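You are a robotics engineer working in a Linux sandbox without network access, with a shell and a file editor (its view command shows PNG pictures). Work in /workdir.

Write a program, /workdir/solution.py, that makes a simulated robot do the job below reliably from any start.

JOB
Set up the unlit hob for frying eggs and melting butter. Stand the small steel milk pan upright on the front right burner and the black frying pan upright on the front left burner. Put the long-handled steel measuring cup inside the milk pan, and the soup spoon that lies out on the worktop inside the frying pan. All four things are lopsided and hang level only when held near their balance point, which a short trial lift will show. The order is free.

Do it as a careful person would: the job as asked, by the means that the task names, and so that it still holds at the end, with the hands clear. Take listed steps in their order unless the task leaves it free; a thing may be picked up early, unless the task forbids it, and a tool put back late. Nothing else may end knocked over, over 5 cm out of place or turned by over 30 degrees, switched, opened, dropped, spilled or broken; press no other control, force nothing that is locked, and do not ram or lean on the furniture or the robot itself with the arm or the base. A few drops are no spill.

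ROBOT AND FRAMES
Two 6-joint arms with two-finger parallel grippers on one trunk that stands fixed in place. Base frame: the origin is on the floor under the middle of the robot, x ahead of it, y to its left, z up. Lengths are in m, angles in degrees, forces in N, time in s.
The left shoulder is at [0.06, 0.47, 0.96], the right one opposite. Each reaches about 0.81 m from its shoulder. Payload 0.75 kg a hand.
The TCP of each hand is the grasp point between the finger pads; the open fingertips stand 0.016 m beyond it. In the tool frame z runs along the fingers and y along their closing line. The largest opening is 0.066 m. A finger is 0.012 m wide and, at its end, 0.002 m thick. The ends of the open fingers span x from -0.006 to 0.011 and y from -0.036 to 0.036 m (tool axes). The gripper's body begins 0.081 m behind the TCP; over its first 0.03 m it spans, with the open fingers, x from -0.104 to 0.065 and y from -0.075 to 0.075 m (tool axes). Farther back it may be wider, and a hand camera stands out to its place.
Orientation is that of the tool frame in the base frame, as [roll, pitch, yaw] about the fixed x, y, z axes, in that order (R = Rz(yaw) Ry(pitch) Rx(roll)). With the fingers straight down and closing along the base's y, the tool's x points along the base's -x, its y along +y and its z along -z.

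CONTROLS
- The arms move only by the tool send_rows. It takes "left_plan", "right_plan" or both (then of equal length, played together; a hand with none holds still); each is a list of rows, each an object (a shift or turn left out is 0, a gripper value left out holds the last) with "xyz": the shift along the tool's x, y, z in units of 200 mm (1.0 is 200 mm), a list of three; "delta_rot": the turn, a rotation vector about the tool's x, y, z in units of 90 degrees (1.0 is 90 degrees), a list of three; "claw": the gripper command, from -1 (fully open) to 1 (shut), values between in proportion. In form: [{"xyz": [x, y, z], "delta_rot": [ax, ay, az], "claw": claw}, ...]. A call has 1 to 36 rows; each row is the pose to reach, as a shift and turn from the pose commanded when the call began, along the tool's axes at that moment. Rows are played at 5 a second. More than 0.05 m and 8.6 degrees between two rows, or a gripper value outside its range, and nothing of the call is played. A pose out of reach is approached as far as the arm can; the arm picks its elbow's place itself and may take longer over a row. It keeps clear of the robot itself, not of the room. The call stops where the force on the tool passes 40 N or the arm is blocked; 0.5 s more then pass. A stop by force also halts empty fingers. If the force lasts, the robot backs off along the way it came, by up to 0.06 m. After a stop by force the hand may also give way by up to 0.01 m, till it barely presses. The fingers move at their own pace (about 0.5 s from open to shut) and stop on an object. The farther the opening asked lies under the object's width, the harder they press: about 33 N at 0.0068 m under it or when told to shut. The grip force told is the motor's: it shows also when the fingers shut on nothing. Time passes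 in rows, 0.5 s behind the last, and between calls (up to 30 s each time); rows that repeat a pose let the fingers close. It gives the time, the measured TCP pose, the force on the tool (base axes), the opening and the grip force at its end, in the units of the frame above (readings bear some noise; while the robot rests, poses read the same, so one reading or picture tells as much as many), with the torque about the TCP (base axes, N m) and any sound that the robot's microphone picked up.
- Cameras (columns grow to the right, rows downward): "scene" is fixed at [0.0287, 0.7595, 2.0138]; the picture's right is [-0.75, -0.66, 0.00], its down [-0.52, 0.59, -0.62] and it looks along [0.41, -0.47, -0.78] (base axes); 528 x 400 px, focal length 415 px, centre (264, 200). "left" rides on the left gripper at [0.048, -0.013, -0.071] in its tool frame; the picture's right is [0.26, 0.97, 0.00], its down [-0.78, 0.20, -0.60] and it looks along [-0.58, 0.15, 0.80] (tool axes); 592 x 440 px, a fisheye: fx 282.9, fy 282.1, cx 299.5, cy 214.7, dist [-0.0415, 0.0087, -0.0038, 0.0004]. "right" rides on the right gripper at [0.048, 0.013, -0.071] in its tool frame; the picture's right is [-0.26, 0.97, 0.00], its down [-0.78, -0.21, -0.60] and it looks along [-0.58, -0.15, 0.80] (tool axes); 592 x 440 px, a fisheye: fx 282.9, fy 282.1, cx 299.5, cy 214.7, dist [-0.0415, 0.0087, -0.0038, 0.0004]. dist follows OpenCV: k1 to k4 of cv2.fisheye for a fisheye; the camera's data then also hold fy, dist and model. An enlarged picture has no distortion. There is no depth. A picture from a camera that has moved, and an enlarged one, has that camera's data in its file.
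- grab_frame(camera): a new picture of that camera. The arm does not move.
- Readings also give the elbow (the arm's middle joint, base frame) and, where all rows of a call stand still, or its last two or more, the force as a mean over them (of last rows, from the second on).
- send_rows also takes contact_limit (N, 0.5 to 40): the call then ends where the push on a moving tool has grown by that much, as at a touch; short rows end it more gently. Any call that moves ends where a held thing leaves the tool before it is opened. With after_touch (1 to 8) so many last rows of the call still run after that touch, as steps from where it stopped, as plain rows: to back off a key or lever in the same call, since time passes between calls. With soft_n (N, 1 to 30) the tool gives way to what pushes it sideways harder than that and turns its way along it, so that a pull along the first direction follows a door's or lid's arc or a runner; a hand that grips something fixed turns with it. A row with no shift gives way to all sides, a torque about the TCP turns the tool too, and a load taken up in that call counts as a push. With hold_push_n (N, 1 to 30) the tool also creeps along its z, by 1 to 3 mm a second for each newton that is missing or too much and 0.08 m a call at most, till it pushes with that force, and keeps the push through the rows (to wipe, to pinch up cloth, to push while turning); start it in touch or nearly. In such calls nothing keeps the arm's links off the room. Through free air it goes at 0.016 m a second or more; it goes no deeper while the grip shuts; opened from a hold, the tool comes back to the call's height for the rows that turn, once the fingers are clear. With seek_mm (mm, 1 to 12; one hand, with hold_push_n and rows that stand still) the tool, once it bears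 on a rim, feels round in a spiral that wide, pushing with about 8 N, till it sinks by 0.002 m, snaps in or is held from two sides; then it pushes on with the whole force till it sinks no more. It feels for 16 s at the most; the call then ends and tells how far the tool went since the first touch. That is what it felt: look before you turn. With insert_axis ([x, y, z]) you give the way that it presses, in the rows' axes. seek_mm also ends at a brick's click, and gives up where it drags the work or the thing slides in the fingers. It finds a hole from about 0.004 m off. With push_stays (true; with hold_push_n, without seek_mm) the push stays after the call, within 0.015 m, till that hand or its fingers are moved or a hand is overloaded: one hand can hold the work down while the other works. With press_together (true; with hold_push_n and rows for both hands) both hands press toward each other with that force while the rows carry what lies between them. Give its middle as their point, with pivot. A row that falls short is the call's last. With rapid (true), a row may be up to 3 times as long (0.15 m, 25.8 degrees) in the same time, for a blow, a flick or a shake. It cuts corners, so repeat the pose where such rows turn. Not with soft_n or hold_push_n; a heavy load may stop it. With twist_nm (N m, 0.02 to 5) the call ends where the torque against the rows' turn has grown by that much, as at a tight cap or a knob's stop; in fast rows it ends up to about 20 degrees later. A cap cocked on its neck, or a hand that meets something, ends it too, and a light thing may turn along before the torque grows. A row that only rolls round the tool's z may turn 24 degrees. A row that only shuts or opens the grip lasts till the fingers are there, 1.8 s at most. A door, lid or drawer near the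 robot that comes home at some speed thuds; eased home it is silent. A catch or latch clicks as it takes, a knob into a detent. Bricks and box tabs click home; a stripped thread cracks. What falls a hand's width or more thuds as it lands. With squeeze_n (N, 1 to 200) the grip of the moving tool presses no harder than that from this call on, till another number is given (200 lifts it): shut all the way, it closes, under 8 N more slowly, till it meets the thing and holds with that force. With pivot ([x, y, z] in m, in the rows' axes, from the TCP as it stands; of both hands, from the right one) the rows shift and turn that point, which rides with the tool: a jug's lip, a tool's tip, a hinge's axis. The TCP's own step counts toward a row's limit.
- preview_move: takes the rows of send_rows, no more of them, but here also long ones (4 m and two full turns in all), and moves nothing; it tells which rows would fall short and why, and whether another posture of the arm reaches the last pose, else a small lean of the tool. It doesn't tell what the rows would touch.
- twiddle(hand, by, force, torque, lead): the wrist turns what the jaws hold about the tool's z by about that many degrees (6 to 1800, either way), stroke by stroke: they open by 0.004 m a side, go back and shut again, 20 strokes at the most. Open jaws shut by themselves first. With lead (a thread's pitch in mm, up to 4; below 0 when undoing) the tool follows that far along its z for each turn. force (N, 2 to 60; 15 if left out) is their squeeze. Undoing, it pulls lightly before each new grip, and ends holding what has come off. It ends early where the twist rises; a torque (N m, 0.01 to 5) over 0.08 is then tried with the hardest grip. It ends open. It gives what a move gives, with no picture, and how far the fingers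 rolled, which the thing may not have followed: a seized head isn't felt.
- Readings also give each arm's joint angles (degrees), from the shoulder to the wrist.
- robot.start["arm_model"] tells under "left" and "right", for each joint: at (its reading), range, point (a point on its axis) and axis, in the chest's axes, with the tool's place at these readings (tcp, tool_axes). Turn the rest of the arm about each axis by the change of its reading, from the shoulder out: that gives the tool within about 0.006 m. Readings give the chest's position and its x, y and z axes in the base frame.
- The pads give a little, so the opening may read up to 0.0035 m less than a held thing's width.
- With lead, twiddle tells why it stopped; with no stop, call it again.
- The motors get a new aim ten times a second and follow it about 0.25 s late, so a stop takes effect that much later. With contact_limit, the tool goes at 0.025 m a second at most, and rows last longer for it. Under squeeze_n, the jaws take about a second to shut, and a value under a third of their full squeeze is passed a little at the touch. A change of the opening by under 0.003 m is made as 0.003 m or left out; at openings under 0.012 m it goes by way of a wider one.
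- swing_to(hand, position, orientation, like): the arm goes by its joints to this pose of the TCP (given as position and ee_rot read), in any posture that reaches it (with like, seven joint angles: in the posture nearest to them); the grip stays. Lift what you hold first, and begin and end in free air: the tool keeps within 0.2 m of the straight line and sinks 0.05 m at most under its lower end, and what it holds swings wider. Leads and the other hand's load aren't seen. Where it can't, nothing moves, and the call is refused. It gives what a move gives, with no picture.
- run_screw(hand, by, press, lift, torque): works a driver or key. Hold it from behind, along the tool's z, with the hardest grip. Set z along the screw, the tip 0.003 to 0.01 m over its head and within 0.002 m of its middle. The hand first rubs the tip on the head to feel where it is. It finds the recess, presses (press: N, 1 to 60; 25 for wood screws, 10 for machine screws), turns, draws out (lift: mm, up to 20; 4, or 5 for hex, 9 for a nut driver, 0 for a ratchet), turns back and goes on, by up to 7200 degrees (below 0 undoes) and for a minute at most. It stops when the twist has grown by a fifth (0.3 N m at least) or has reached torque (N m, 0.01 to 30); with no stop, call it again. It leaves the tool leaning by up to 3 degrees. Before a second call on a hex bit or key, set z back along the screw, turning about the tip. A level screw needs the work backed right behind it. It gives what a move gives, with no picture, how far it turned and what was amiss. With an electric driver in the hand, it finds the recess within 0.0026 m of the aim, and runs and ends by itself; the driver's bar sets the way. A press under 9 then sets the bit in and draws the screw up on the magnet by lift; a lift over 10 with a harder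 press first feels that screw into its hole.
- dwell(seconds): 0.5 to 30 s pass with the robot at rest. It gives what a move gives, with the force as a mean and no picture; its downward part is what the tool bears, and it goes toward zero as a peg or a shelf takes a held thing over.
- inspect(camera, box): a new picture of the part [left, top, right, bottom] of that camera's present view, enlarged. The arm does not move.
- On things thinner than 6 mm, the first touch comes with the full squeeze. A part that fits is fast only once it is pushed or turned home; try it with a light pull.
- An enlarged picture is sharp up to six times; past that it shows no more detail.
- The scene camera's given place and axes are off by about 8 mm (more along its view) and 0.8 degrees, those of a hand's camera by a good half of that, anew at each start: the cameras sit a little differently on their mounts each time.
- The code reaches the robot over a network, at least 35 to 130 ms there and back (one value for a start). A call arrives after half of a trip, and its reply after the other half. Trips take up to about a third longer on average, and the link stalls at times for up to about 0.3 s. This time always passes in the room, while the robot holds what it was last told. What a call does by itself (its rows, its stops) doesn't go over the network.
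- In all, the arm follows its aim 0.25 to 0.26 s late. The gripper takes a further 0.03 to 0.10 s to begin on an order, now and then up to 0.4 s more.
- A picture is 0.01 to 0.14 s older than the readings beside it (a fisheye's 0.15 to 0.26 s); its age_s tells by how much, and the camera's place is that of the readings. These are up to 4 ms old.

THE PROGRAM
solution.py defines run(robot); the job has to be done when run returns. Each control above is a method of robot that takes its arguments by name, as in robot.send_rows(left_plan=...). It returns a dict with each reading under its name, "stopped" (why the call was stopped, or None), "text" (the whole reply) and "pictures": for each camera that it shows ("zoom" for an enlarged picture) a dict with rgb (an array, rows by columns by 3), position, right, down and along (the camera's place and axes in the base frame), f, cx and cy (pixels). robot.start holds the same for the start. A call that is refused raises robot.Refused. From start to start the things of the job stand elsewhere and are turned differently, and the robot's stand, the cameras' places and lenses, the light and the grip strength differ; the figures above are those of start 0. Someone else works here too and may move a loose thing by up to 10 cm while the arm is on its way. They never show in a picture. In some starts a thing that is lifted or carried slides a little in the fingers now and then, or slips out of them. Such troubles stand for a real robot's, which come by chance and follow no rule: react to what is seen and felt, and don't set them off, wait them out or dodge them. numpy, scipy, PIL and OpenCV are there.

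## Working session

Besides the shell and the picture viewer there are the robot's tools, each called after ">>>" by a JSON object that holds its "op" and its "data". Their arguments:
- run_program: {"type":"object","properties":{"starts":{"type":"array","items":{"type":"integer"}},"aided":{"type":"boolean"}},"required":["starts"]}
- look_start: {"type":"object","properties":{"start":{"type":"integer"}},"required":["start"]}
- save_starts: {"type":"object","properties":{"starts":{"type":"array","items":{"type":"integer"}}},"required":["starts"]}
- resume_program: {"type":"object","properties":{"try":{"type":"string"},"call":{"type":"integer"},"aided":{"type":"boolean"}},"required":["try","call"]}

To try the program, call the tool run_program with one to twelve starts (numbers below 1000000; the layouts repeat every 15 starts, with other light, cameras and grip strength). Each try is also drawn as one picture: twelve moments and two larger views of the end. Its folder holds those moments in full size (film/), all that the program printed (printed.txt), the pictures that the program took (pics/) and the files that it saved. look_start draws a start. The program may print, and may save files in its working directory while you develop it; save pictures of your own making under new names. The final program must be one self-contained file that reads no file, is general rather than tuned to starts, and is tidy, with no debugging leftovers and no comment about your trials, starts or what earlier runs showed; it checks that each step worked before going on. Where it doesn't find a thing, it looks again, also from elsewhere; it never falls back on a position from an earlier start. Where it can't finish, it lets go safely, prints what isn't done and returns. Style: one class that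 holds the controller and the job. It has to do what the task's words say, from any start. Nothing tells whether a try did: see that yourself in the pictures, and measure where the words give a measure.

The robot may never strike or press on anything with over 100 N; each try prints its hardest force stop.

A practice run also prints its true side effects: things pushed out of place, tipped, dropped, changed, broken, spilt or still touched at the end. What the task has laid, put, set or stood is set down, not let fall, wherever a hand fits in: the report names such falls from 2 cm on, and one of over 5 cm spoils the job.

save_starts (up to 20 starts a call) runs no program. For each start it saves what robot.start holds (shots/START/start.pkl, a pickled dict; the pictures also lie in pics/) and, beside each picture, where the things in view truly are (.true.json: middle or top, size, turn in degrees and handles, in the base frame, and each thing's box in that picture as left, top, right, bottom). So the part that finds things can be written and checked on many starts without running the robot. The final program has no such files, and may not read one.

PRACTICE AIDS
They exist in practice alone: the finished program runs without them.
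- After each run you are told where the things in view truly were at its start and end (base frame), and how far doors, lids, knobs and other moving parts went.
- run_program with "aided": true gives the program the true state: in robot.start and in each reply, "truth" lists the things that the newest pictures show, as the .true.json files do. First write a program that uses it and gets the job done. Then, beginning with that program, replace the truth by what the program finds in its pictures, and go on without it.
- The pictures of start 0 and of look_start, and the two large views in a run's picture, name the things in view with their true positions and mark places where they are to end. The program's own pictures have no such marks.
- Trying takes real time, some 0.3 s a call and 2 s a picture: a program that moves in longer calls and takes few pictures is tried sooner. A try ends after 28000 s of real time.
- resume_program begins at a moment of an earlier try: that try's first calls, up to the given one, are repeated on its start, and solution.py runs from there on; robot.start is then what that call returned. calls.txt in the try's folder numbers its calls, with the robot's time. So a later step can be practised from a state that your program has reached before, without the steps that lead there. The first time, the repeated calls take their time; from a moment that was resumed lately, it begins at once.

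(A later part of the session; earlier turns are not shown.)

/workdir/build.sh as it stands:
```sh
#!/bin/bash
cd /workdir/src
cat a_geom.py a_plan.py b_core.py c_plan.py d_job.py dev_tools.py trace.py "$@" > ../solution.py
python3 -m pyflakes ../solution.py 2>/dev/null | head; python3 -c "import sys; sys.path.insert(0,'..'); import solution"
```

```bash
cd /workdir && cat src/c_plan.py
```

```text
    # ------------------------------------------------------------ planning

    def clearance(self, points, ignore=()):
        """For each set of points, how far it keeps from the hob, the bystanders and the things."""
        distances = [thing_distance(SHAPES[name], pose, points)
                     for name, pose in self.things.items() if name not in ignore]
        return np.min(distances + [block_distance(self.hob, points)], axis=0).min(axis=-1)

    def cargo(self, name):
        """A thing together with whatever lies in it."""
        inward, radius = np.linalg.inv(self.things[name]), SHAPES[name]["rim"][0]
        return [name] + [other for other in HOLDER if HOLDER[other] == name and other in self.things
                         and np.linalg.norm(apply(inward, self.things[other][:3, 3])) < radius]

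    def burner(self, hand):
        return self.hob @ make_pose((0, SIDE[hand] * BURNER_SPAN, GRATE - WORKTOP))

    def goals(self, name, grasp):
        """The poses in which a thing may end, each with a cost."""
        hand = HAND[name]
        if name not in HOLDER:
            # With the handle over a bar of the support, a lopsided pan stands firmest.
            return [(self.burner(hand) @ level_pose(0, 0, 0, np.radians(yaw * SIDE[hand])), cost)
                    for yaw, cost in ((90, 0.0), (180, 0.1), (0, 0.3), (-90, 0.3))]
        floor = self.things[HOLDER[name]] @ make_pose(SHAPES[HOLDER[name]]["floor"][1] * UP)
        if name == "soup spoon":
            inside, yaws = make_pose((-0.0645, 0, 0)), range(0, 360, 15)
        else:
            # The cup's handle comes to rest on the pan's rim, which tips the cup a little.
            # It stands off the middle to leave room for fingers that reach into the pan.
            x, y = -0.012 * unit(grasp.contact[:2]) * (grasp.contact[0] < 0.08)
            inside, yaws = make_pose((x, y, 0.0056), turn([0, -np.radians(9), 0])), range(45, 316, 15)
        return [(floor @ level_pose(0, 0, 0, np.radians(yaw)) @ inside, 0.0) for yaw in yaws]

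    def route(self, start, end, spin, points, margin, ignore=()):
        """A low way from start to end: the straight line, raised where points would come too near."""
        step = gap(start, end)
        line = glide(start, end, spin, int(max(np.linalg.norm(step[:2]) / 0.02, abs(spin) / 0.1)) + 3)
        swept = np.array([apply(pose, points) for pose in line])
        lifts = np.zeros(len(line))
        for lift in np.arange(0, 0.16, 0.01):
            lifts[self.clearance(swept + lift * UP, ignore) < margin] = lift + 0.01
        heights = maximum_filter1d(line[:, 2, 3] + lifts, 5)
        heights = np.minimum(np.maximum.accumulate(heights), np.maximum.accumulate(heights[::-1])[::-1])
        line[:, 2, 3] = heights
        return line

    def room(self, pose, grasp, opening, ignore):
        """How far the open hand keeps from all else on the last stretch to this grasp."""
        points = apply(pose @ grasp.pose, approach_points(opening))
        points[..., 2] = np.maximum(points[..., 2], pose[2, 3] + 0.02)    # what it stands on is no obstacle
        return self.clearance(points, ignore).min()

    def plan(self, name, grasps):
        """The best of these grasps, with a goal that it can reach and the turn on the way there."""
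        hand, start, options = HAND[name], self.things[name], []
        hop = hop_height(name)
        for grasp in grasps:
            room = self.room(start, grasp, grasp.opening, [name])
            at_start = arm_strain(hand, np.array([start @ grasp.pose, backed(start @ grasp.pose, STAND_OFF)])).max()
            if room < 0.003 or at_start > 1:
                continue
            for goal, cost in self.goals(name, grasp):
                for spin in spins_between(start, goal):
                    way = glide(raised(start, 0.05), raised(goal, hop), spin, 12)
                    strain = max(arm_strain(hand, np.concatenate([way, [goal]]) @ grasp.pose).max(), at_start)
                    if strain <= 1:
                        options.append((cost + grasp.cost + 10 * grasp.lever + 1.5 * strain ** 2 + 0.15 * abs(spin)
                                        + ramp(room, 0.014, 0.003), grasp, goal, spin, strain, room))
        best = (np.inf, None)
        for cost, grasp, goal, spin, strain, room0 in sorted(options, key=lambda option: option[0]):
            if cost >= best[0]:
                break
            room = self.room(goal, grasp, grasp.release, self.cargo(name))
            cost += ramp(room, 0.014, 0.003)
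            if room < 0.003 or cost >= best[0]:
                continue
            points = np.r_[thing_points(SHAPES[name]), apply(grasp.pose, hand_points(grasp.width))]
            way = self.route(raised(start, 0.02), raised(goal, hop), spin, points, MARGIN, self.cargo(name))
            height = way[:, 2, 3].max() - goal[2, 3]
            if height < hop + 0.05 and arm_strain(hand, way @ grasp.pose).max() <= 1.1:
                cost += 5 * max(height - hop, 0)
                if cost < best[0]:
                    best = cost, SimpleNamespace(grasp=grasp, goal=goal, spin=spin, info=(cost, strain, room0, room, height))
        return best[1]
```

```bash
cd /workdir && cat src/d_job.py
```

```text
    # ------------------------------------------------------------ looking for things

    def middle(self, name):
        """The middle of a thing with its handle, where it was last seen."""
        shape = SHAPES[name]
        return apply(self.things[name], ((shape["handle"][-1][0] - shape["rim"][0]) / 2, 0, 0))

    def note(self, name, pose):
        self.things[name] = pose
        self.in_doubt.discard(name)

    def over_supports(self, pose):
        x, y, _ = apply(np.linalg.inv(self.hob), pose[:3, 3])
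        front, back, right, left, _ = SUPPORTS
        return front < x < back and right < y < left

    def close_up(self, name, margin=0.02):
        points = apply(self.things[name], thing_points(SHAPES[name]))
        return self.scene_close_up(np.vstack([points + shift for shift in circle(margin, 0, 4)]))

    def survey(self, hand):
        """Pictures of the hand's side of the worktop, from postures that also calibrate its arm."""
        side, front, views = SIDE[hand], self.hob[0, 3] + COUNTER_FRONT, []
        self.rise(hand)
        for x, y, z, yaw, lean in ((0.0, 0.42, 1.14, 0, 0), (0.0, 0.70, 1.14, 0, 0), (0.11, 0.72, 1.11, -80, 0),
                                   (0.16, 0.60, 1.10, 0, 30), (0.14, 0.45, 1.12, 80, 15)):
            self.swing(hand, hand_pose((front + x, side * y, z), side * yaw, lean))
            views.append(self.hand_view(hand, calibrate=True))
        return views

    def look_around(self, hand, spot):
        """Two pictures of a spot from different sides."""
        away = spot - SHOULDER[hand]
        distance, views = np.hypot(*away[:2]), []
        for aside in (-0.5, 0.5):
            facing = np.arctan2(away[1], away[0]) + aside
            position = spot - np.clip(distance - 0.25, 0.03, 0.12) * heading(facing)
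            position[2] = 1.11
            self.travel(hand, hand_pose(position, np.degrees(facing), np.interp(distance, (0.5, 0.62), (0, 20))))
            views.append(self.hand_view(hand, calibrate=True))
        return views

    def search(self, name, views, low, high):
        """Looks for a thing between two corners and keeps its pose; tells if it is there."""
        fits = [(score, pose) for level in (WORKTOP, GRATE)
                for score, pose in search_outline(views, SHAPES[name], self.outlines[name], low, high, level)
                if self.over_supports(pose) == (level == GRATE)]
        score, pose = max(fits, key=lambda fit: fit[0], default=(0.0, None))
        if score >= FOUND:
            self.note(name, pose)
        return score >= FOUND

    def search_side(self, name, views):
        x, y = self.hob[:2, 3]
        near, far = sorted((y, SIDE[HAND[name]] * 1.05))
        return self.search(name, views, np.array([x + COUNTER_FRONT, near]), np.array([x + 0.25, far]))

    def look_for(self, name):
        """Finds a thing again: near its last place, or else anywhere on its side."""
        hand = HAND[name]
        self.grip(hand, FULL_OPENING)
        if name in self.things:
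            spot = self.things[name][:2, 3]
            views = self.look_around(hand, self.middle(name)) + self.close_up(name, 0.12)
            if self.search(name, views, spot - 0.15, spot + 0.15):
                return True
        views = self.survey(hand)
        self.park(hand)
        return self.search_side(name, views + [self.scene_mosaic()])

    def track(self, name, views, guess, slack):
        """Refits a thing close to a guess of its pose; tells if it is there."""
        pose = fit_outline(views, self.outlines[name], guess, slack, (10, 6, 3, 2))
        there = visible_score(views, self.outlines[name], pose) >= TRACKED
        if there:
            self.note(name, pose)
        return there

    def glance(self, name, margin=0.02):
        """A thing from close by, where edges count as a match over more pixels, and from the scene."""
        view = self.hand_view(HAND[name])
        view.edges = [blur(part, 2.0) for part in edge_field(view.grey, 1.5)]
        return [view] + self.close_up(name, margin)

    def confirm(self, name, views):
        """Measures a thing where it was set down; it stays in doubt if it isn't seen there."""
        self.in_doubt.add(name)
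        if name in HOLDER:
            return self.track(name, views, self.things[name], LEANING)
        spot = self.things[name][:2, 3]
        return self.search(name, views, spot - 0.03, spot + 0.03)

    def stands_still(self, name):
        """Tells if a pan is where it was, or at least isn't seen anywhere else near by."""
        before, views = self.things[name], self.glance(name, 0.1)
        if visible_score(views, self.outlines[name], before) < 0.4:
            self.search(name, views, before[:2, 3] - 0.12, before[:2, 3] + 0.12)
        if np.linalg.norm(gap(before, self.things[name])[:3]) > 0.012:
            self.in_doubt.add(name)
        return name not in self.in_doubt

    # ------------------------------------------------------------ handling

    def travel(self, hand, target):
        """Takes the empty hand to a pose, over whatever is in the way."""
        if self.true_pose(hand)[0, 3] < 0.15:
            self.swing(hand, hand_pose((0.30, SIDE[hand] * 0.42, 1.14)))
        start = self.true_pose(hand)
        spin = min(spins_between(start, target), key=lambda spin: 0.01 * abs(spin)
                   + arm_strain(hand, glide(start, target, spin, 40)).max())
        way = self.route(start, target, spin, hand_points(self.opening(hand)), 0.025)
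        return self.follow(hand, [*way, target], 0.14)

    def rise(self, hand):
        """Takes the empty hand up and toward its shoulder, from where it can swing freely."""
        pose = self.true_pose(hand)
        if pose[2, 3] < 1.11 or pose[0, 3] > 0.45:
            away = pose[:3, 3] - SHOULDER[hand]
            facing = np.arctan2(away[1], away[0])
            self.travel(hand, hand_pose(SHOULDER[hand] + 0.32 * heading(facing) + 0.18 * UP, np.degrees(facing)))

    def reach(self, name, grasp):
        """Brings the open fingers round a thing; tells if it was still there to be gripped."""
        hand, planned = HAND[name], self.things[name]
        self.grip(hand, grasp.opening)
        if self.travel(hand, backed(planned @ grasp.pose, STAND_OFF)):
            return False
        for distances in ((STAND_OFF,), (0.04, 0.012)):
            if any(self.move(hand, backed(self.things[name] @ grasp.pose, distance)) for distance in distances):
                return False
            if not self.track(name, self.glance(name), planned, RELATIVE):
                return False
        return not self.move(hand, self.things[name] @ grasp.pose, 0.002)

    def holds(self):
        """Tells by the fingers' opening if there is a load between them."""
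        return self.load is not None and 0.0006 < self.opening(HAND[self.load.name]) < self.load.grasp.width + 0.008

    def measure_load(self):
        """Refits the load's pose in the fingers, where it may have turned or slid."""
        load, hand = self.load, self.true_pose(HAND[self.load.name])
        self.things[load.name] = hand @ load.held
        # The spoon is too slender to be measured between the fingers.
        if load.name != "soup spoon":
            score, pose, shifted = fit_hanging(self.glance(load.name), self.outlines[load.name], hand, load.seat)
            if score >= TRACKED:
                self.things[load.name], load.held = pose, np.linalg.inv(hand) @ pose
                if shifted:
                    load.seat = load.held

    def droop(self):
        """The turn of the load in the fingers since it was gripped, about the tool's axes."""
        return gap(self.load.gripped, self.load.held)[3:]

    def firmly_held(self):
        """Tells if the load is still deep in the fingers and hangs nearly level."""
        if not self.holds():
            return False
        self.measure_load()
        slide = apply(self.load.held - self.load.gripped, self.load.grasp.contact)[2]
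        return slide < 0.012 and np.linalg.norm(self.droop()) < self.load.leeway

    def hand_on_load(self):
        """The hand's pose in the frame of the load, set level as far as a small turn of the hand can."""
        droop = self.droop()
        rest = max(np.linalg.norm(droop) - np.radians(12), 0)
        levelled = nudge(self.load.held, np.r_[0, 0, 0, -rest * unit(droop)])
        return raised(np.linalg.inv(levelled), SHAPES[self.load.name]["rim"][0] * np.sin(rest))

    def lift(self, name, grasp):
        """Grips a thing and makes a short trial lift; tells if it hangs level in the fingers."""
        hand, origin = HAND[name], self.things[name]
        held = np.linalg.inv(self.true_pose(hand)) @ origin
        self.load = SimpleNamespace(name=name, grasp=grasp, origin=origin, gripped=held, seat=held, held=held,
                                    cargo=self.cargo(name), leeway=np.radians(15))
        self.grip(hand, 0, rows=4)
        height = self.true_pose(hand)[2, 3] + 0.025
        for _ in range(4):
            missing = height - self.true_pose(hand)[2, 3]
            if not self.holds() or missing > 0.004 and self.correct(hand, np.r_[missing * UP, 0, 0, 0]):
                return False
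        return self.firmly_held()

    def carry(self, goal, hop, spin):
        """Carries the load low and level to `hop` above a goal, leg by leg; tells if it got there."""
        name, hand = self.load.name, HAND[self.load.name]
        if name in HOLDER:
            self.load.leeway = np.radians(60)
        now = self.true_pose(hand) @ np.linalg.inv(self.hand_on_load())
        start, end = level_pose(*now[:3, 3], yaw_of(now)), raised(goal, hop)
        spin = min(spins_between(start, end), key=lambda way_round: abs(way_round - spin))
        points = np.r_[thing_points(SHAPES[name]), apply(self.hand_on_load(), hand_points(self.opening(hand)))]
        way = self.route(start, end, spin, points, MARGIN, self.load.cargo)
        for leg in legs_of(np.concatenate([[now], way, [end]])):
            if self.follow(hand, leg @ self.hand_on_load(), 0.08) or not self.firmly_held():
                return False
        return True

    def set_down(self, goal):
        """Lowers the load till it stands; tells if it stayed in the fingers on the way."""
        name, hand = self.load.name, HAND[self.load.name]
        bottom = raised(goal, -0.001 if name in HOLDER else -0.003) @ self.hand_on_load()
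        above = raised(bottom, max(self.true_pose(hand)[2, 3] - bottom[2, 3], 0))
        if self.move(hand, above, 0.004):
            return False
        for _ in range(16):
            error = gap(self.true_pose(hand), bottom)
            if error[2] > -0.0015 or self.lag(hand)[2] < -0.003:
                break
            error[2] = max(error[2], min(0.5 * error[2], -0.005), -0.015)
            if self.correct(hand, error * (0.6, 0.6, 1, 0.5, 0.5, 0.5)) or not self.holds():
                return False
        self.things[name] = self.true_pose(hand) @ self.load.held
        return True

    def give_up_load(self):
        """Sets a pan down at once, before it swings or drags; a light thing goes back to its place."""
        if self.load.name in HOLDER and self.holds():
            self.carry(self.load.origin, 0.025, 0.0)
        hand = HAND[self.load.name]
        for _ in range(24):
            height = (self.true_pose(hand) @ self.load.gripped)[2, 3] - WORKTOP
            if not self.holds() or height < 0.002 or self.lag(hand)[2] < -0.003:
                break
            self.correct(hand, np.r_[-min(height, 0.008) * UP, 0, 0, 0])
        self.things[self.load.name] = self.true_pose(hand) @ self.load.gripped

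    def let_go(self, hand, opening):
        """Opens the fingers and draws them back along themselves."""
        self.load = None
        self.grip(hand, opening, rows=3)
        pose = self.true_pose(hand)
        self.follow(hand, [pose, backed(pose, STAND_OFF)], 0.06)

    # ------------------------------------------------------------ the job

    def in_place(self, name):
        if name in self.in_doubt or HOLDER.get(name) in self.in_doubt:
            return False
        pose = self.things[name]
        if name not in HOLDER:
            offset = pose[:3, 3] - self.burner(HAND[name])[:3, 3]
            return np.linalg.norm(offset) < 0.02 and tilt_of(pose) < 6
        holder = HOLDER[name]
        bowl = self.middle(name) if name == "soup spoon" else pose[:3, 3]
        x, y, z = apply(np.linalg.inv(self.things[holder]), bowl)
        return np.hypot(x, y) < 0.45 * SHAPES[holder]["floor"][0] and z < 0.025 and tilt_of(pose) < 25

    def try_to_place(self, name):
        """One go at taking a thing to its goal; unless it is seen there afterwards, it is in doubt."""
        hand, cargo, plan = HAND[name], self.cargo(name), self.plan(name, self.grasps[name])
        placed = False
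        if plan is not None:
            placed = (self.reach(name, plan.grasp) and self.lift(name, plan.grasp)
                      and self.carry(plan.goal, hop_height(name), plan.spin)
                      and (name not in HOLDER or self.stands_still(HOLDER[name]))
                      and self.set_down(plan.goal))
            if self.load and not placed:
                self.give_up_load()
                for grasp in self.grasps[name]:
                    grasp.cost += 5 * grasp.lever + 0.1 * (grasp is plan.grasp)
            self.let_go(hand, plan.grasp.release if placed else plan.grasp.opening)
        self.in_doubt.update(cargo)
        return placed and self.confirm(name, self.glance(name))

    def serve(self, hand):
        """Puts the pan of this side on its burner, and then the small thing into it."""
        names = [name for name in HAND if HAND[name] == hand]
        for _ in range(8):
            for name in names:
                if name in self.in_doubt:
                    self.look_for(name)
            waiting = [name for name in names if not self.in_place(name)]
            if not waiting:
                break
            if waiting[0] not in self.in_doubt:
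                self.try_to_place(waiting[0])
        self.rise(hand)
        self.park(hand)

    def run(self):
        for hand in SIDE:
            self.park(hand)
        scene = self.scene_mosaic()
        if not self.find_hob(scene):
            print("Nothing is done: the hob wasn't found.")
            return
        self.map_worktop(scene)
        for hand in SIDE:
            views = self.survey(hand) + [scene]
            for name in HAND:
                if HAND[name] == hand:
                    self.search_side(name, views)
            self.serve(hand)
        for _ in range(2):
            for name in self.things:
                self.confirm(name, self.close_up(name))
            hands = {HAND[name] for name in HAND if not self.in_place(name)}
            if not hands:
                break
            for hand in sorted(hands):
                self.serve(hand)
        for name in HAND:
            if not self.in_place(name):
                print("Not done:", name)
```

```bash
cd /workdir && cat src/dev_tools.py src/trace.py && cat dev/seg.sh && ./build.sh && ls runs | tail -20 && nproc
```

```text
# ======== development only ========
import pickle, time
class Recorder:
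    def __init__(s, robot):
        s.r = robot; s.start = robot.start; s.Refused = robot.Refused; s.log = [('start', {}, robot.start)]; s.truth = {}
        s.note(robot.start)
    def note(s, r):
        for t in r.get('truth', []) or []: s.truth[t['name']] = t
    def __getattr__(s, n):
        def f(**k):
            r = getattr(s.r, n)(**k); s.log.append((n, k, r)); s.note(r); return r
        return f
LOG = []
def say(*a):
    LOG.append(' '.join(str(np.round(x, 4).tolist()) if isinstance(x, (np.ndarray, float, np.floating)) else str(x) for x in a))
def dump(rec):
    pickle.dump(rec.log, open('log.pkl', 'wb')); open('say.txt', 'w').write('\n'.join(LOG) + '\n')
OFF = {'frying pan': (-0.0775, 0, 0), 'milk pan': (-0.075, 0.0035, 0), 'measuring cup': (-0.0425, 0, 0), 'soup spoon': (0.0645, 0, 0)}
def truth_pose(t):
    p = level_pose(*t['centre'][:2], t['foot_top_z'][0], np.radians(t['yaw'])) @ make_pose(OFF[t['name']])
    return p @ level_pose(0, 0, 0, np.pi) if t['name'] == 'soup spoon' else p
def mm(step): return '[' + ' '.join('%.1f' % v for v in step[:3] * 1000) + ' | ' + ' '.join('%.1f' % v for v in np.degrees(step[3:])) + ']'

import traceback
class Traced(HobJob):
    depth = 0
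    def W(s):
        b = s.robot.truth.get('front left burner')
        if b is None or s.hob is None: return None
        return s.hob @ np.linalg.inv(make_pose([b['top'][0], b['top'][1] - 0.225, WORKTOP]))
    def err(s, name):
        t = s.robot.truth.get(name); W = s.W()
        if t is None or W is None or name not in s.things: return ''
        p = s.things[name]; c = apply(p, np.r_[-np.array(OFF[name][:2]) * (-1 if name == 'soup spoon' else 1), HALF[name]])
        dy = np.degrees(wrap(yaw_of(np.linalg.inv(W) @ p) - np.radians(t['yaw'] + (180 if name == 'soup spoon' else 0))))
        return 'err %s yaw %.1f tilt %.1f/%s truth %s' % (np.round(1000 * (c - apply(W, t['centre'])), 1).tolist(), dy, tilt_of(p), t['tilt'], t['centre'] + [t['yaw']] + t['foot_top_z'])
    def state(s, hand):
        r = s.reading
        return '#%d t %.0f at %s lag %s F %s open %.4f' % (len(s.robot.log) - 1, r['t'], np.round(s.true_pose(hand)[:3, 3], 4).tolist(), mm(s.lag(hand)), r[hand + '_contact_force'], s.opening(hand))
    def play(s, hand, poses, **k):
        r = HobJob.play(s, hand, poses, **k); say('      play', len(poses), s.state(hand), r or ''); 
        if r: print('STOP', s.reading['t'], r[:70])
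        return r
    def let_go(s, hand, opening):
        s.robot.inspect(camera='scene', box=[0, 0, 528, 400])
        for n, t in s.robot.truth.items():
            if HAND.get(n) == hand: say('  before opening', n, t['centre'], t['yaw'], 'tilt', t['tilt'], s.state(hand))
        HobJob.let_go(s, hand, opening)
    def grip(s, hand, opening, rows=2):
        HobJob.grip(s, hand, opening, rows); say('      grip', opening, s.state(hand))
    def plan(s, name, grasps):
        p = HobJob.plan(s, name, PICK(name, grasps))
        if p is None: say('PLAN', name, None); print('no plan', name); return p
        c = p.grasp.contact
        say('PLAN', name, 'r %.3f az %4.0f tilt %2.0f' % (np.hypot(*c[:2]), np.degrees(np.arctan2(c[1], c[0])), 180 - tilt_of(p.grasp.pose)), 'yaw %4.0f>%4.0f' % (np.degrees(yaw_of(s.things[name])), np.degrees(yaw_of(p.goal))), 'cost %.2f strain %.2f room %.3f %.3f h %.2f' % p.info)
        return p
    def fit_arm(s, hand):
        m, e = s.fixes[hand][-1]; before = e - m @ s.arm_error[hand]; HobJob.fit_arm(s, hand)
        say('    fix', len(s.fixes[hand]), mm(before), 'mount', mm(s.arm_error[hand][6:12]))
    def keep(s, kind, name, views, prior, extra=None):
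        small = [SimpleNamespace(**{**vars(v), 'grey': v.grey.astype(np.float16), 'clear': v.clear > 0.5, 'edges': None}) for v in views]
        FITS.append(dict(kind=kind, name=name, views=small, prior=prior, n=len(s.robot.log) - 1, truth=s.robot.truth.get(name), W=s.W(), hand=s.true_pose(HAND[name]), things=dict(s.things), hob=s.hob, extra=extra))
    def glance(s, name, *a):
        v = HobJob.glance(s, name, *a); s.keep('track' if not s.load else 'held' if s.load.name == name else 'still', name, v, s.things[name], s.load and dict(vars(s.load))); return v
FITS = []
SCORES = []
def _wrap_score(f):
    def g(*a):
        v = f(*a); SCORES.append(round(v, 2)); return v
    return g
visible_score = _wrap_score(visible_score)
_so = search_outline
def search_outline(*a):
    r = _so(*a); SCORES.append([round(x[0], 2) for x in r]); return r
def _wrap(n):
    def f(s, *a):
        name = a[0] if a and isinstance(a[0], str) else s.load.name
        if n in ('reach', 'lift', 'carry', 'set_down', 'look_for', 'try_to_place', 'give_up_load'): say(' >', n, name)
        if n == 'search': s.keep('search', name, a[1] if len(a[1]) < 4 else [], s.things.get(name), a[2:])
        SCORES.clear(); t0 = time.process_time()
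        r = getattr(HobJob, n)(s, *a)
        ok = r is None or bool(r)
        say('  <', n, name, 'ok' if ok else 'FAIL', list(SCORES), '#%d' % (len(s.robot.log) - 1), s.err(name), 'slide %.0f droop %s' % (1000 * apply(s.load.held - s.load.gripped, s.load.grasp.contact)[2], np.degrees(s.droop()).round().tolist()) if s.load else '', 'cpu %.1f' % (time.process_time() - t0))
        if not ok and n != 'try_to_place': print('fail', n, name, 't', round(s.reading['t']))
        SCORES.clear()
        return r
    setattr(Traced, n, f)
for n in ('search', 'track', 'firmly_held', 'reach', 'lift', 'carry', 'set_down', 'look_for', 'try_to_place', 'stands_still', 'give_up_load'): _wrap(n)
HALF = {'frying pan': 0.038, 'milk pan': 0.049, 'measuring cup': 0.026, 'soup spoon': 0.009}
def PICK(name, grasps): return grasps
def run(robot):
    rec = Recorder(robot)
    try: Traced(rec).run()
    except Exception: print(traceback.format_exc()[-900:]); say(traceback.format_exc())
    finally: dump(rec); pickle.dump(FITS, open('fits.pkl', 'wb'))
#!/bin/bash
# seg.sh RUN "start regex" "end regex" [nth]
sed -e 's/ cpu.*//' -e 's/ lag \[\([^|]*\)|[^]]*\]/ lag \1/' -e 's/F \[[^]]*\]//' -e 's/ truth / T/' -e 's/frying pan/FP/; s/milk pan/MP/; s/measuring cup/CUP/; s/soup spoon/SP/; s/firmly_held/fh/' -e 's/^ *//' /workdir/runs/$1/say.txt | cut -c1-180 | awk -v a="$2" -v b="$3" -v n="${4:-1}" '$0 ~ a {c++; if (c==n) p=1} p; p && $0 ~ b {exit}' | grep -vE "^> |^fix|^< (lift|carry|set_down|try|reach|look_for)"
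007_start2
007_start3
007_start7
008_start15
008_start16
008_start19
008_start20
008_start21
008_start23
008_start24
008_start25
009_start20
010_start16
010_start17
010_start18
010_start20
010_start26
010_start27
010_start28
010_start29
2
```

>>> {"op": "run_program", "data": {"starts": [30,31,32,33,34,35], "aided": true}}

```text
start 30: the program ran to its end; ended at 243 s after 286 calls; force stops 0; side effects: none; picture: runs/011_start30/film.png
truly, at the start (base frame, m): milk pan middle [0.443, -0.463, 0.959], turned -172.0 degrees; front right burner top [0.635, -0.21, 0.957], turned -90.0 degrees; frying pan middle [0.584, 0.501, 0.948], turned 178.0 degrees; front left burner top [0.635, 0.24, 0.957], turned -90.0 degrees; measuring cup middle [0.433, -0.644, 0.936], turned 177.0 degrees; soup spoon middle [0.598, 0.754, 0.919], turned -107.0 degrees; back left burner knob middle [0.498, 0.081, 0.93], turned to 0.0 degrees (shut 0.0, open 180.0); front left burner knob middle [0.498, 0.147, 0.93], turned to 0.0 degrees (shut 0.0, open 180.0); front right burner knob middle [0.498, -0.117, 0.93], turned to 0.0 degrees (shut 0.0, open 180.0); middle burner knob middle [0.498, 0.015, 0.93], turned to 0.0 degrees (shut 0.0, open 180.0); back right burner knob middle [0.498, -0.051, 0.93], turned to 0.0 degrees (shut 0.0, open 180.0); oven function knob middle [0.366, 0.085, 0.812], turned to 0.0 degrees (shut 0.0, open 180.0); oven temperature knob middle [0.366, -0.105, 0.812], turned to 0.0 degrees (shut 0.0, open 290.0); front right burner cap middle [0.635, -0.21, 0.938], turned -90.0 degrees; front left burner cap middle [0.635, 0.24, 0.938], turned -90.0 degrees
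truly, at the end (base frame, m): milk pan middle [0.561, -0.204, 1.006], turned 178.0 degrees; front right burner top [0.635, -0.21, 0.957], turned -90.0 degrees; frying pan middle [0.556, 0.241, 0.995], turned 179.0 degrees; front left burner top [0.635, 0.24, 0.957], turned -90.0 degrees; measuring cup middle [0.61, -0.236, 1.0], turned -137.0 degrees; soup spoon middle [0.636, 0.238, 0.971], turned 149.0 degrees; oven temperature knob middle [0.366, -0.105, 0.812], turned to 0.0 degrees (shut 0.0, open 290.0)
truly, parts that move: back left burner knob turns from 0 (shut) to 180 (open) degrees: 0 at the start, 0 to 0 on the way, 0 at the end; front left burner knob turns from 0 (shut) to 180 (open) degrees: 0 at the start, 0 to 0 on the way, 0 at the end; front right burner knob turns from 0 (shut) to 180 (open) degrees: 0 at the start, 0 to 0 on the way, 0 at the end; middle burner knob turns from 0 (shut) to 180 (open) degrees: 0 at the start, 0 to 0 on the way, 0 at the end; back right burner knob turns from 0 (shut) to 180 (open) degrees: 0 at the start, 0 to 0 on the way, 0 at the end; oven function knob turns from 0 (shut) to 180 (open) degrees: 0 at the start, 0 to 0 on the way, 0 at the end; oven temperature knob turns from 0 (shut) to 290 (open) degrees: 0 at the start, 0 to 0 on the way, 0 at the end; kettle switch turns from 0 (shut) to 14 (open) degrees: 0 at the start, 0 to 0 on the way, 0 at the end

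start 31: the program ran to its end; ended at 230 s after 272 calls; force stops 0; side effects: none; picture: runs/011_start31/film.png
truly, at the start (base frame, m): milk pan middle [0.474, -0.535, 0.959], turned 152.0 degrees; front right burner top [0.587, -0.31, 0.957], turned -90.0 degrees; frying pan middle [0.55, 0.497, 0.948], turned 90.0 degrees; front left burner top [0.585, 0.14, 0.957], turned -90.0 degrees; measuring cup middle [0.399, -0.783, 0.936], turned 104.0 degrees; soup spoon middle [0.42, 0.6, 0.919], turned 0.0 degrees; back right burner knob middle [0.448, -0.151, 0.93], turned to 0.0 degrees (shut 0.0, open 180.0); front right burner knob middle [0.448, -0.217, 0.93], turned to 0.0 degrees (shut 0.0, open 180.0); middle burner knob middle [0.448, -0.085, 0.93], turned to 0.0 degrees (shut 0.0, open 180.0); front left burner knob middle [0.448, 0.047, 0.93], turned to 0.0 degrees (shut 0.0, open 180.0); back left burner knob middle [0.448, -0.019, 0.93], turned to 0.0 degrees (shut 0.0, open 180.0); oven temperature knob middle [0.316, -0.205, 0.812], turned to -0.0 degrees (shut 0.0, open 290.0); oven function knob middle [0.316, -0.015, 0.812], turned to -0.0 degrees (shut 0.0, open 180.0); front right burner cap middle [0.585, -0.31, 0.938], turned -90.0 degrees; front left burner cap middle [0.585, 0.14, 0.938], turned -90.0 degrees
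truly, at the end (base frame, m): milk pan middle [0.511, -0.306, 1.006], turned 179.0 degrees; front right burner top [0.587, -0.31, 0.957], turned -90.0 degrees; frying pan middle [0.593, 0.215, 0.995], turned 83.0 degrees; front left burner top [0.585, 0.14, 0.957], turned -90.0 degrees; measuring cup middle [0.562, -0.335, 1.0], turned -137.0 degrees; soup spoon middle [0.577, 0.138, 0.971], turned -37.0 degrees; oven temperature knob middle [0.316, -0.205, 0.812], turned to -0.0 degrees (shut 0.0, open 290.0); front right burner knob middle [0.448, -0.217, 0.93], turned to 0.0 degrees (shut 0.0, open 180.0); back right burner knob middle [0.448, -0.151, 0.93], turned to 0.0 degrees (shut 0.0, open 180.0); middle burner knob middle [0.448, -0.085, 0.93], turned to 0.0 degrees (shut 0.0, open 180.0); oven function knob middle [0.316, -0.015, 0.812], turned to -0.0 degrees (shut 0.0, open 180.0)
truly, parts that move: back right burner knob turns from 0 (shut) to 180 (open) degrees: 0 at the start, 0 to 0 on the way, 0 at the end; front right burner knob turns from 0 (shut) to 180 (open) degrees: 0 at the start, 0 to 0 on the way, 0 at the end; middle burner knob turns from 0 (shut) to 180 (open) degrees: 0 at the start, 0 to 0 on the way, 0 at the end; front left burner knob turns from 0 (shut) to 180 (open) degrees: 0 at the start, 0 to 0 on the way, 0 at the end; back left burner knob turns from 0 (shut) to 180 (open) degrees: 0 at the start, 0 to 0 on the way, 0 at the end; oven temperature knob turns from 0 (shut) to 290 (open) degrees: -0 at the start, -0 to -0 on the way, -0 at the end; oven function knob turns from 0 (shut) to 180 (open) degrees: -0 at the start, -0 to -0 on the way, -0 at the end; built-in fridge door turns from 0 (shut) to 90 (open) degrees: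 0 at the start, 0 to 0 on the way, 0 at the end

start 32: the program ran to its end; ended at 269 s after 270 calls; force stops 0; side effects: none; picture: runs/011_start32/film.png
truly, at the start (base frame, m): milk pan middle [0.506, -0.51, 0.959], turned -5.0 degrees; front right burner top [0.585, -0.26, 0.957], turned -90.0 degrees; frying pan middle [0.55, 0.547, 0.948], turned 90.0 degrees; front left burner top [0.585, 0.19, 0.957], turned -90.0 degrees; measuring cup middle [0.468, -0.691, 0.936], turned -145.0 degrees; soup spoon middle [0.351, 0.702, 0.919], turned -72.0 degrees; front left burner knob middle [0.448, 0.097, 0.93], turned to 0.0 degrees (shut 0.0, open 180.0); back left burner knob middle [0.448, 0.031, 0.93], turned to 0.0 degrees (shut 0.0, open 180.0); middle burner knob middle [0.448, -0.035, 0.93], turned to 0.0 degrees (shut 0.0, open 180.0); back right burner knob middle [0.448, -0.101, 0.93], turned to 0.0 degrees (shut 0.0, open 180.0); oven function knob middle [0.316, 0.035, 0.812], turned to 0.0 degrees (shut 0.0, open 180.0); front left burner cap middle [0.585, 0.19, 0.938], turned -90.0 degrees; front right burner knob middle [0.448, -0.167, 0.93], turned to 0.0 degrees (shut 0.0, open 180.0); oven temperature knob middle [0.316, -0.155, 0.812], turned to -0.0 degrees (shut 0.0, open 290.0)
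truly, at the end (base frame, m): milk pan middle [0.585, -0.338, 1.006], turned -90.0 degrees; front right burner top [0.585, -0.26, 0.957], turned -90.0 degrees; frying pan middle [0.585, 0.28, 0.995], turned 89.0 degrees; front left burner top [0.585, 0.19, 0.957], turned -90.0 degrees; measuring cup middle [0.555, -0.282, 1.0], turned -152.0 degrees; soup spoon middle [0.578, 0.198, 0.971], turned -31.0 degrees; oven temperature knob middle [0.316, -0.155, 0.812], turned to -0.0 degrees (shut 0.0, open 290.0); front right burner knob middle [0.448, -0.167, 0.93], turned to 0.0 degrees (shut 0.0, open 180.0); back right burner knob middle [0.448, -0.101, 0.93], turned to 0.0 degrees (shut 0.0, open 180.0); front left burner knob middle [0.448, 0.097, 0.93], turned to 0.0 degrees (shut 0.0, open 180.0); middle burner knob middle [0.448, -0.035, 0.93], turned to 0.0 degrees (shut 0.0, open 180.0)
truly, parts that move: front left burner knob turns from 0 (shut) to 180 (open) degrees: 0 at the start, 0 to 0 on the way, 0 at the end; back left burner knob turns from 0 (shut) to 180 (open) degrees: 0 at the start, 0 to 0 on the way, 0 at the end; middle burner knob turns from 0 (shut) to 180 (open) degrees: 0 at the start, 0 to 0 on the way, 0 at the end; back right burner knob turns from 0 (shut) to 180 (open) degrees: 0 at the start, 0 to 0 on the way, 0 at the end; oven function knob turns from 0 (shut) to 180 (open) degrees: 0 at the start, 0 to 0 on the way, 0 at the end; front right burner knob turns from 0 (shut) to 180 (open) degrees: 0 at the start, 0 to 0 on the way, 0 at the end; oven temperature knob turns from 0 (shut) to 290 (open) degrees: -0 at the start, -0 to -0 on the way, -0 at the end; kettle switch turns from 0 (shut) to 14 (open) degrees: -0 at the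 start, -0 to -0 on the way, -0 at the end
fail search milk pan t 244

start 33: the program ran to its end; ended at 985 s after 908 calls; force stops 0; side effects: measuring cup was dropped, not set down; measuring cup was let fall 6 cm into its place; picture: runs/011_start33/film.png
truly, at the start (base frame, m): milk pan middle [0.393, -0.528, 0.959], turned -176.0 degrees; front right burner top [0.585, -0.31, 0.957], turned -90.0 degrees; frying pan middle [0.55, 0.497, 0.948], turned 90.0 degrees; front left burner top [0.585, 0.14, 0.957], turned -90.0 degrees; measuring cup middle [0.48, -0.723, 0.936], turned 48.0 degrees; soup spoon middle [0.372, 0.644, 0.919], turned -90.0 degrees; front right burner knob middle [0.448, -0.217, 0.93], turned to 0.0 degrees (shut 0.0, open 180.0); back right burner knob middle [0.448, -0.151, 0.93], turned to 0.0 degrees (shut 0.0, open 180.0); middle burner knob middle [0.448, -0.085, 0.93], turned to 0.0 degrees (shut 0.0, open 180.0); back left burner knob middle [0.448, -0.019, 0.93], turned to 0.0 degrees (shut 0.0, open 180.0); oven temperature knob middle [0.316, -0.205, 0.812], turned to -0.0 degrees (shut 0.0, open 290.0); front left burner knob middle [0.448, 0.047, 0.93], turned to 0.0 degrees (shut 0.0, open 180.0); front right burner cap middle [0.585, -0.31, 0.938], turned -90.0 degrees; oven function knob middle [0.316, -0.015, 0.812], turned to -0.0 degrees (shut 0.0, open 180.0)
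truly, at the end (base frame, m): milk pan middle [0.505, -0.304, 1.006], turned 178.0 degrees; front right burner top [0.585, -0.31, 0.957], turned -90.0 degrees; frying pan middle [0.589, 0.214, 0.995], turned 86.0 degrees; front left burner top [0.585, 0.14, 0.957], turned -90.0 degrees; measuring cup middle [0.61, -0.3, 1.0], turned 14.0 degrees; soup spoon middle [0.583, 0.138, 0.971], turned -34.0 degrees; oven temperature knob middle [0.316, -0.205, 0.812], turned to -0.0 degrees (shut 0.0, open 290.0); front right burner knob middle [0.448, -0.217, 0.93], turned to 0.0 degrees (shut 0.0, open 180.0); back right burner knob middle [0.448, -0.151, 0.93], turned to 0.0 degrees (shut 0.0, open 180.0); middle burner knob middle [0.448, -0.085, 0.93], turned to 0.0 degrees (shut 0.0, open 180.0); oven function knob middle [0.316, -0.015, 0.812], turned to -0.0 degrees (shut 0.0, open 180.0)
truly, parts that move: front right burner knob turns from 0 (shut) to 180 (open) degrees: 0 at the start, 0 to 0 on the way, 0 at the end; back right burner knob turns from 0 (shut) to 180 (open) degrees: 0 at the start, 0 to 0 on the way, 0 at the end; middle burner knob turns from 0 (shut) to 180 (open) degrees: 0 at the start, 0 to 0 on the way, 0 at the end; back left burner knob turns from 0 (shut) to 180 (open) degrees: 0 at the start, 0 to 0 on the way, 0 at the end; oven temperature knob turns from 0 (shut) to 290 (open) degrees: -0 at the start, -0 to -0 on the way, -0 at the end; front left burner knob turns from 0 (shut) to 180 (open) degrees: 0 at the start, 0 to 0 on the way, 0 at the end; oven function knob turns from 0 (shut) to 180 (open) degrees: -0 at the start, -0 to -0 on the way, -0 at the end; built-in fridge door turns from 0 (shut) to 90 (open) degrees: 0 at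 the start, 0 to 0 on the way, 0 at the end
STOP 161.5 stopped in row 3 (right hand): the held thing left the tool; the comma
fail carry milk pan t 162
fail search milk pan t 218
fail track measuring cup t 283
fail search measuring cup t 290
fail search measuring cup t 308
fail look_for measuring cup t 308
fail search measuring cup t 323
fail search measuring cup t 341
fail look_for measuring cup t 341
fail search measuring cup t 356
fail search measuring cup t 374
fail look_for measuring cup t 374
fail search measuring cup t 389
fail search measuring cup t 407
fail look_for measuring cup t 407
fail search measuring cup t 422
fail search measuring cup t 440
fail look_for measuring cup t 440
fail track measuring cup t 447
fail search measuring cup t 457
fail search measuring cup t 475
fail look_for measuring cup t 475
fail search measuring cup t 490
fail search measuring cup t 508
fail look_for measuring cup t 508
fail search measuring cup t 524
fail search measuring cup t 542
fail look_for measuring cup t 542
fail search measuring cup t 557
fail search measuring cup t 575
fail look_for measuring cup t 575
fail search measuring cup t 590
fail search measuring cup t 608
fail look_for measuring cup t 608
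fail search measuring cup t 624
fail search measuring cup t 642
fail look_for measuring cup t 642
fail search measuring cup t 657
fail search measuring cup t 676
fail look_for measuring cup t 676
fail search measuring cup t 690
fail search measuring cup t 709
fail look_for measuring cup t 709
fail track measuring cup t 715
fail search measuring cup t 726
fail search measuring cup t 744
fail look_for measuring cup t 744
fail search measuring cup t 759
fail search measuring cup t 777
fail look_for measuring cup t 777
fail search measuring cup t 791
fail search measuring cup t 810
fail look_for measuring cup t 810
fail search measuring cup t 824
fail search measuring cup t 842
fail look_for measuring cup t 842
fail search measuring cup t 857
fail search measuring cup t 876
fail look_for measuring cup t 876
fail search measuring cup t 891
fail search measuring cup t 910
fail look_for measuring cup t 910
fail search measuring cup t 925
fail search measuring cup t 944
fail look_for measuring cup t 944
fail search measuring cup t 960
fail search measuring cup t 978
fail look_for measuring cup t 978
Not done: measuring cup

start 34: the program ran to its end; ended at 288 s after 311 calls; force stops 0; side effects: cutlery soup spoon9 was dropped, not set down; soup spoon was let fall 6 cm into its place; picture: runs/011_start34/film.png
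truly, at the start (base frame, m): milk pan middle [0.409, -0.476, 0.959], turned 3.0 degrees; front right burner top [0.535, -0.26, 0.957], turned -90.0 degrees; frying pan middle [0.528, 0.52, 0.948], turned 92.0 degrees; front left burner top [0.535, 0.19, 0.957], turned -90.0 degrees; measuring cup middle [0.346, -0.768, 0.936], turned -166.0 degrees; soup spoon middle [0.309, 0.73, 0.919], turned 110.0 degrees; front left burner knob middle [0.398, 0.097, 0.93], turned to 0.0 degrees (shut 0.0, open 180.0); back left burner knob middle [0.398, 0.031, 0.93], turned to 0.0 degrees (shut 0.0, open 180.0); middle burner knob middle [0.398, -0.035, 0.93], turned to 0.0 degrees (shut 0.0, open 180.0); back right burner knob middle [0.398, -0.101, 0.93], turned to 0.0 degrees (shut 0.0, open 180.0); oven function knob middle [0.266, 0.035, 0.812], turned to -0.0 degrees (shut 0.0, open 180.0); front left burner cap middle [0.535, 0.19, 0.938], turned -90.0 degrees; front right burner knob middle [0.398, -0.167, 0.93], turned to 0.0 degrees (shut 0.0, open 180.0); kettle switch middle [0.622, -0.683, 0.948], turned to 0.0 degrees (shut 0.0, open 14.0); top cutlery drawer middle [0.478, -0.655, 0.775], slid to 0.0 (shut 0.0, open 0.433); left pan support middle [0.64, 0.188, 0.938], turned -90.0 degrees
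truly, at the end (base frame, m): milk pan middle [0.53, -0.336, 1.006], turned -92.0 degrees; front right burner top [0.535, -0.26, 0.957], turned -90.0 degrees; frying pan middle [0.535, 0.265, 0.995], turned 89.0 degrees; front left burner top [0.535, 0.19, 0.957], turned -90.0 degrees; measuring cup middle [0.497, -0.27, 1.0], turned -166.0 degrees; soup spoon middle [0.536, 0.185, 0.971], turned 120.0 degrees; oven temperature knob middle [0.266, -0.155, 0.812], turned to 0.0 degrees (shut 0.0, open 290.0); front right burner knob middle [0.398, -0.167, 0.93], turned to 0.0 degrees (shut 0.0, open 180.0); back right burner knob middle [0.398, -0.101, 0.93], turned to 0.0 degrees (shut 0.0, open 180.0); front left burner knob middle [0.398, 0.097, 0.93], turned to 0.0 degrees (shut 0.0, open 180.0); middle burner knob middle [0.398, -0.035, 0.93], turned to 0.0 degrees (shut 0.0, open 180.0); back left burner knob middle [0.398, 0.031, 0.93], turned to 0.0 degrees (shut 0.0, open 180.0)
truly, parts that move: front left burner knob turns from 0 (shut) to 180 (open) degrees: 0 at the start, 0 to 0 on the way, 0 at the end; back left burner knob turns from 0 (shut) to 180 (open) degrees: 0 at the start, 0 to 0 on the way, 0 at the end; middle burner knob turns from 0 (shut) to 180 (open) degrees: 0 at the start, 0 to 0 on the way, 0 at the end; back right burner knob turns from 0 (shut) to 180 (open) degrees: 0 at the start, 0 to 0 on the way, 0 at the end; oven function knob turns from 0 (shut) to 180 (open) degrees: -0 at the start, -0 to -0 on the way, -0 at the end; front right burner knob turns from 0 (shut) to 180 (open) degrees: 0 at the start, 0 to 0 on the way, 0 at the end; kettle switch turns from 0 (shut) to 14 (open) degrees: 0 at the start, 0 to 0 on the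 way, 0 at the end; top cutlery drawer slides from 0 (shut) to 433 (open) mm: 0 at the start, 0 to 0 on the way, 0 at the end
STOP 48.1 stopped in row 3 (left hand): the held thing left the tool; the comman
fail carry frying pan t 48
fail track soup spoon t 105
fail reach soup spoon t 105
fail track soup spoon t 158

start 35: the program ran to its end; ended at 251 s after 276 calls; force stops 0; side effects: none; picture: runs/011_start35/film.png
truly, at the start (base frame, m): milk pan middle [0.448, -0.513, 0.959], turned -13.0 degrees; front right burner top [0.535, -0.26, 0.957], turned -90.0 degrees; frying pan middle [0.5, 0.547, 0.948], turned 90.0 degrees; front left burner top [0.535, 0.19, 0.957], turned -90.0 degrees; measuring cup middle [0.434, -0.747, 0.936], turned 12.0 degrees; soup spoon middle [0.341, 0.67, 0.919], turned -90.0 degrees; front left burner knob middle [0.398, 0.097, 0.93], turned to 0.0 degrees (shut 0.0, open 180.0); back left burner knob middle [0.398, 0.031, 0.93], turned to 0.0 degrees (shut 0.0, open 180.0); oven function knob middle [0.266, 0.035, 0.812], turned to 0.0 degrees (shut 0.0, open 180.0); front left burner cap middle [0.535, 0.19, 0.938], turned -90.0 degrees; front right burner knob middle [0.398, -0.167, 0.93], turned to 0.0 degrees (shut 0.0, open 180.0); oven temperature knob middle [0.266, -0.155, 0.812], turned to 0.0 degrees (shut 0.0, open 290.0); kettle switch middle [0.622, -0.683, 0.948], turned to 0.0 degrees (shut 0.0, open 14.0); left pan support middle [0.64, 0.188, 0.938], turned -90.0 degrees; top cutlery drawer middle [0.478, -0.655, 0.775], slid to 0.0 (shut 0.0, open 0.433)
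truly, at the end (base frame, m): milk pan middle [0.537, -0.339, 1.006], turned -88.0 degrees; front right burner top [0.535, -0.26, 0.957], turned -90.0 degrees; frying pan middle [0.537, 0.266, 0.995], turned 86.0 degrees; front left burner top [0.535, 0.19, 0.957], turned -90.0 degrees; measuring cup middle [0.564, -0.258, 0.999], turned 18.0 degrees; soup spoon middle [0.533, 0.184, 0.971], turned -48.0 degrees; oven temperature knob middle [0.266, -0.155, 0.812], turned to 0.0 degrees (shut 0.0, open 290.0); front right burner knob middle [0.398, -0.167, 0.93], turned to 0.0 degrees (shut 0.0, open 180.0); back right burner knob middle [0.398, -0.101, 0.93], turned to 0.0 degrees (shut 0.0, open 180.0); front left burner knob middle [0.398, 0.097, 0.93], turned to 0.0 degrees (shut 0.0, open 180.0); middle burner knob middle [0.398, -0.035, 0.93], turned to 0.0 degrees (shut 0.0, open 180.0); oven function knob middle [0.266, 0.035, 0.812], turned to 0.0 degrees (shut 0.0, open 180.0); back left burner knob middle [0.398, 0.031, 0.93], turned to 0.0 degrees (shut 0.0, open 180.0)
truly, parts that move: front left burner knob turns from 0 (shut) to 180 (open) degrees: 0 at the start, 0 to 0 on the way, 0 at the end; back left burner knob turns from 0 (shut) to 180 (open) degrees: 0 at the start, 0 to 0 on the way, 0 at the end; oven function knob turns from 0 (shut) to 180 (open) degrees: 0 at the start, 0 to 0 on the way, 0 at the end; front right burner knob turns from 0 (shut) to 180 (open) degrees: 0 at the start, 0 to 0 on the way, 0 at the end; oven temperature knob turns from 0 (shut) to 290 (open) degrees: 0 at the start, 0 to 0 on the way, 0 at the end; kettle switch turns from 0 (shut) to 14 (open) degrees: 0 at the start, 0 to 0 on the way, 0 at the end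; top cutlery drawer slides from 0 (shut) to 433 (open) mm: 0 at the start, 0 to 0 on the way, 0 at the end; back right burner knob turns from 0 (shut) to 180 (open) degrees: 0 at the start, 0 to 0 on the way, 0 at the end
fail search milk pan t 227
```

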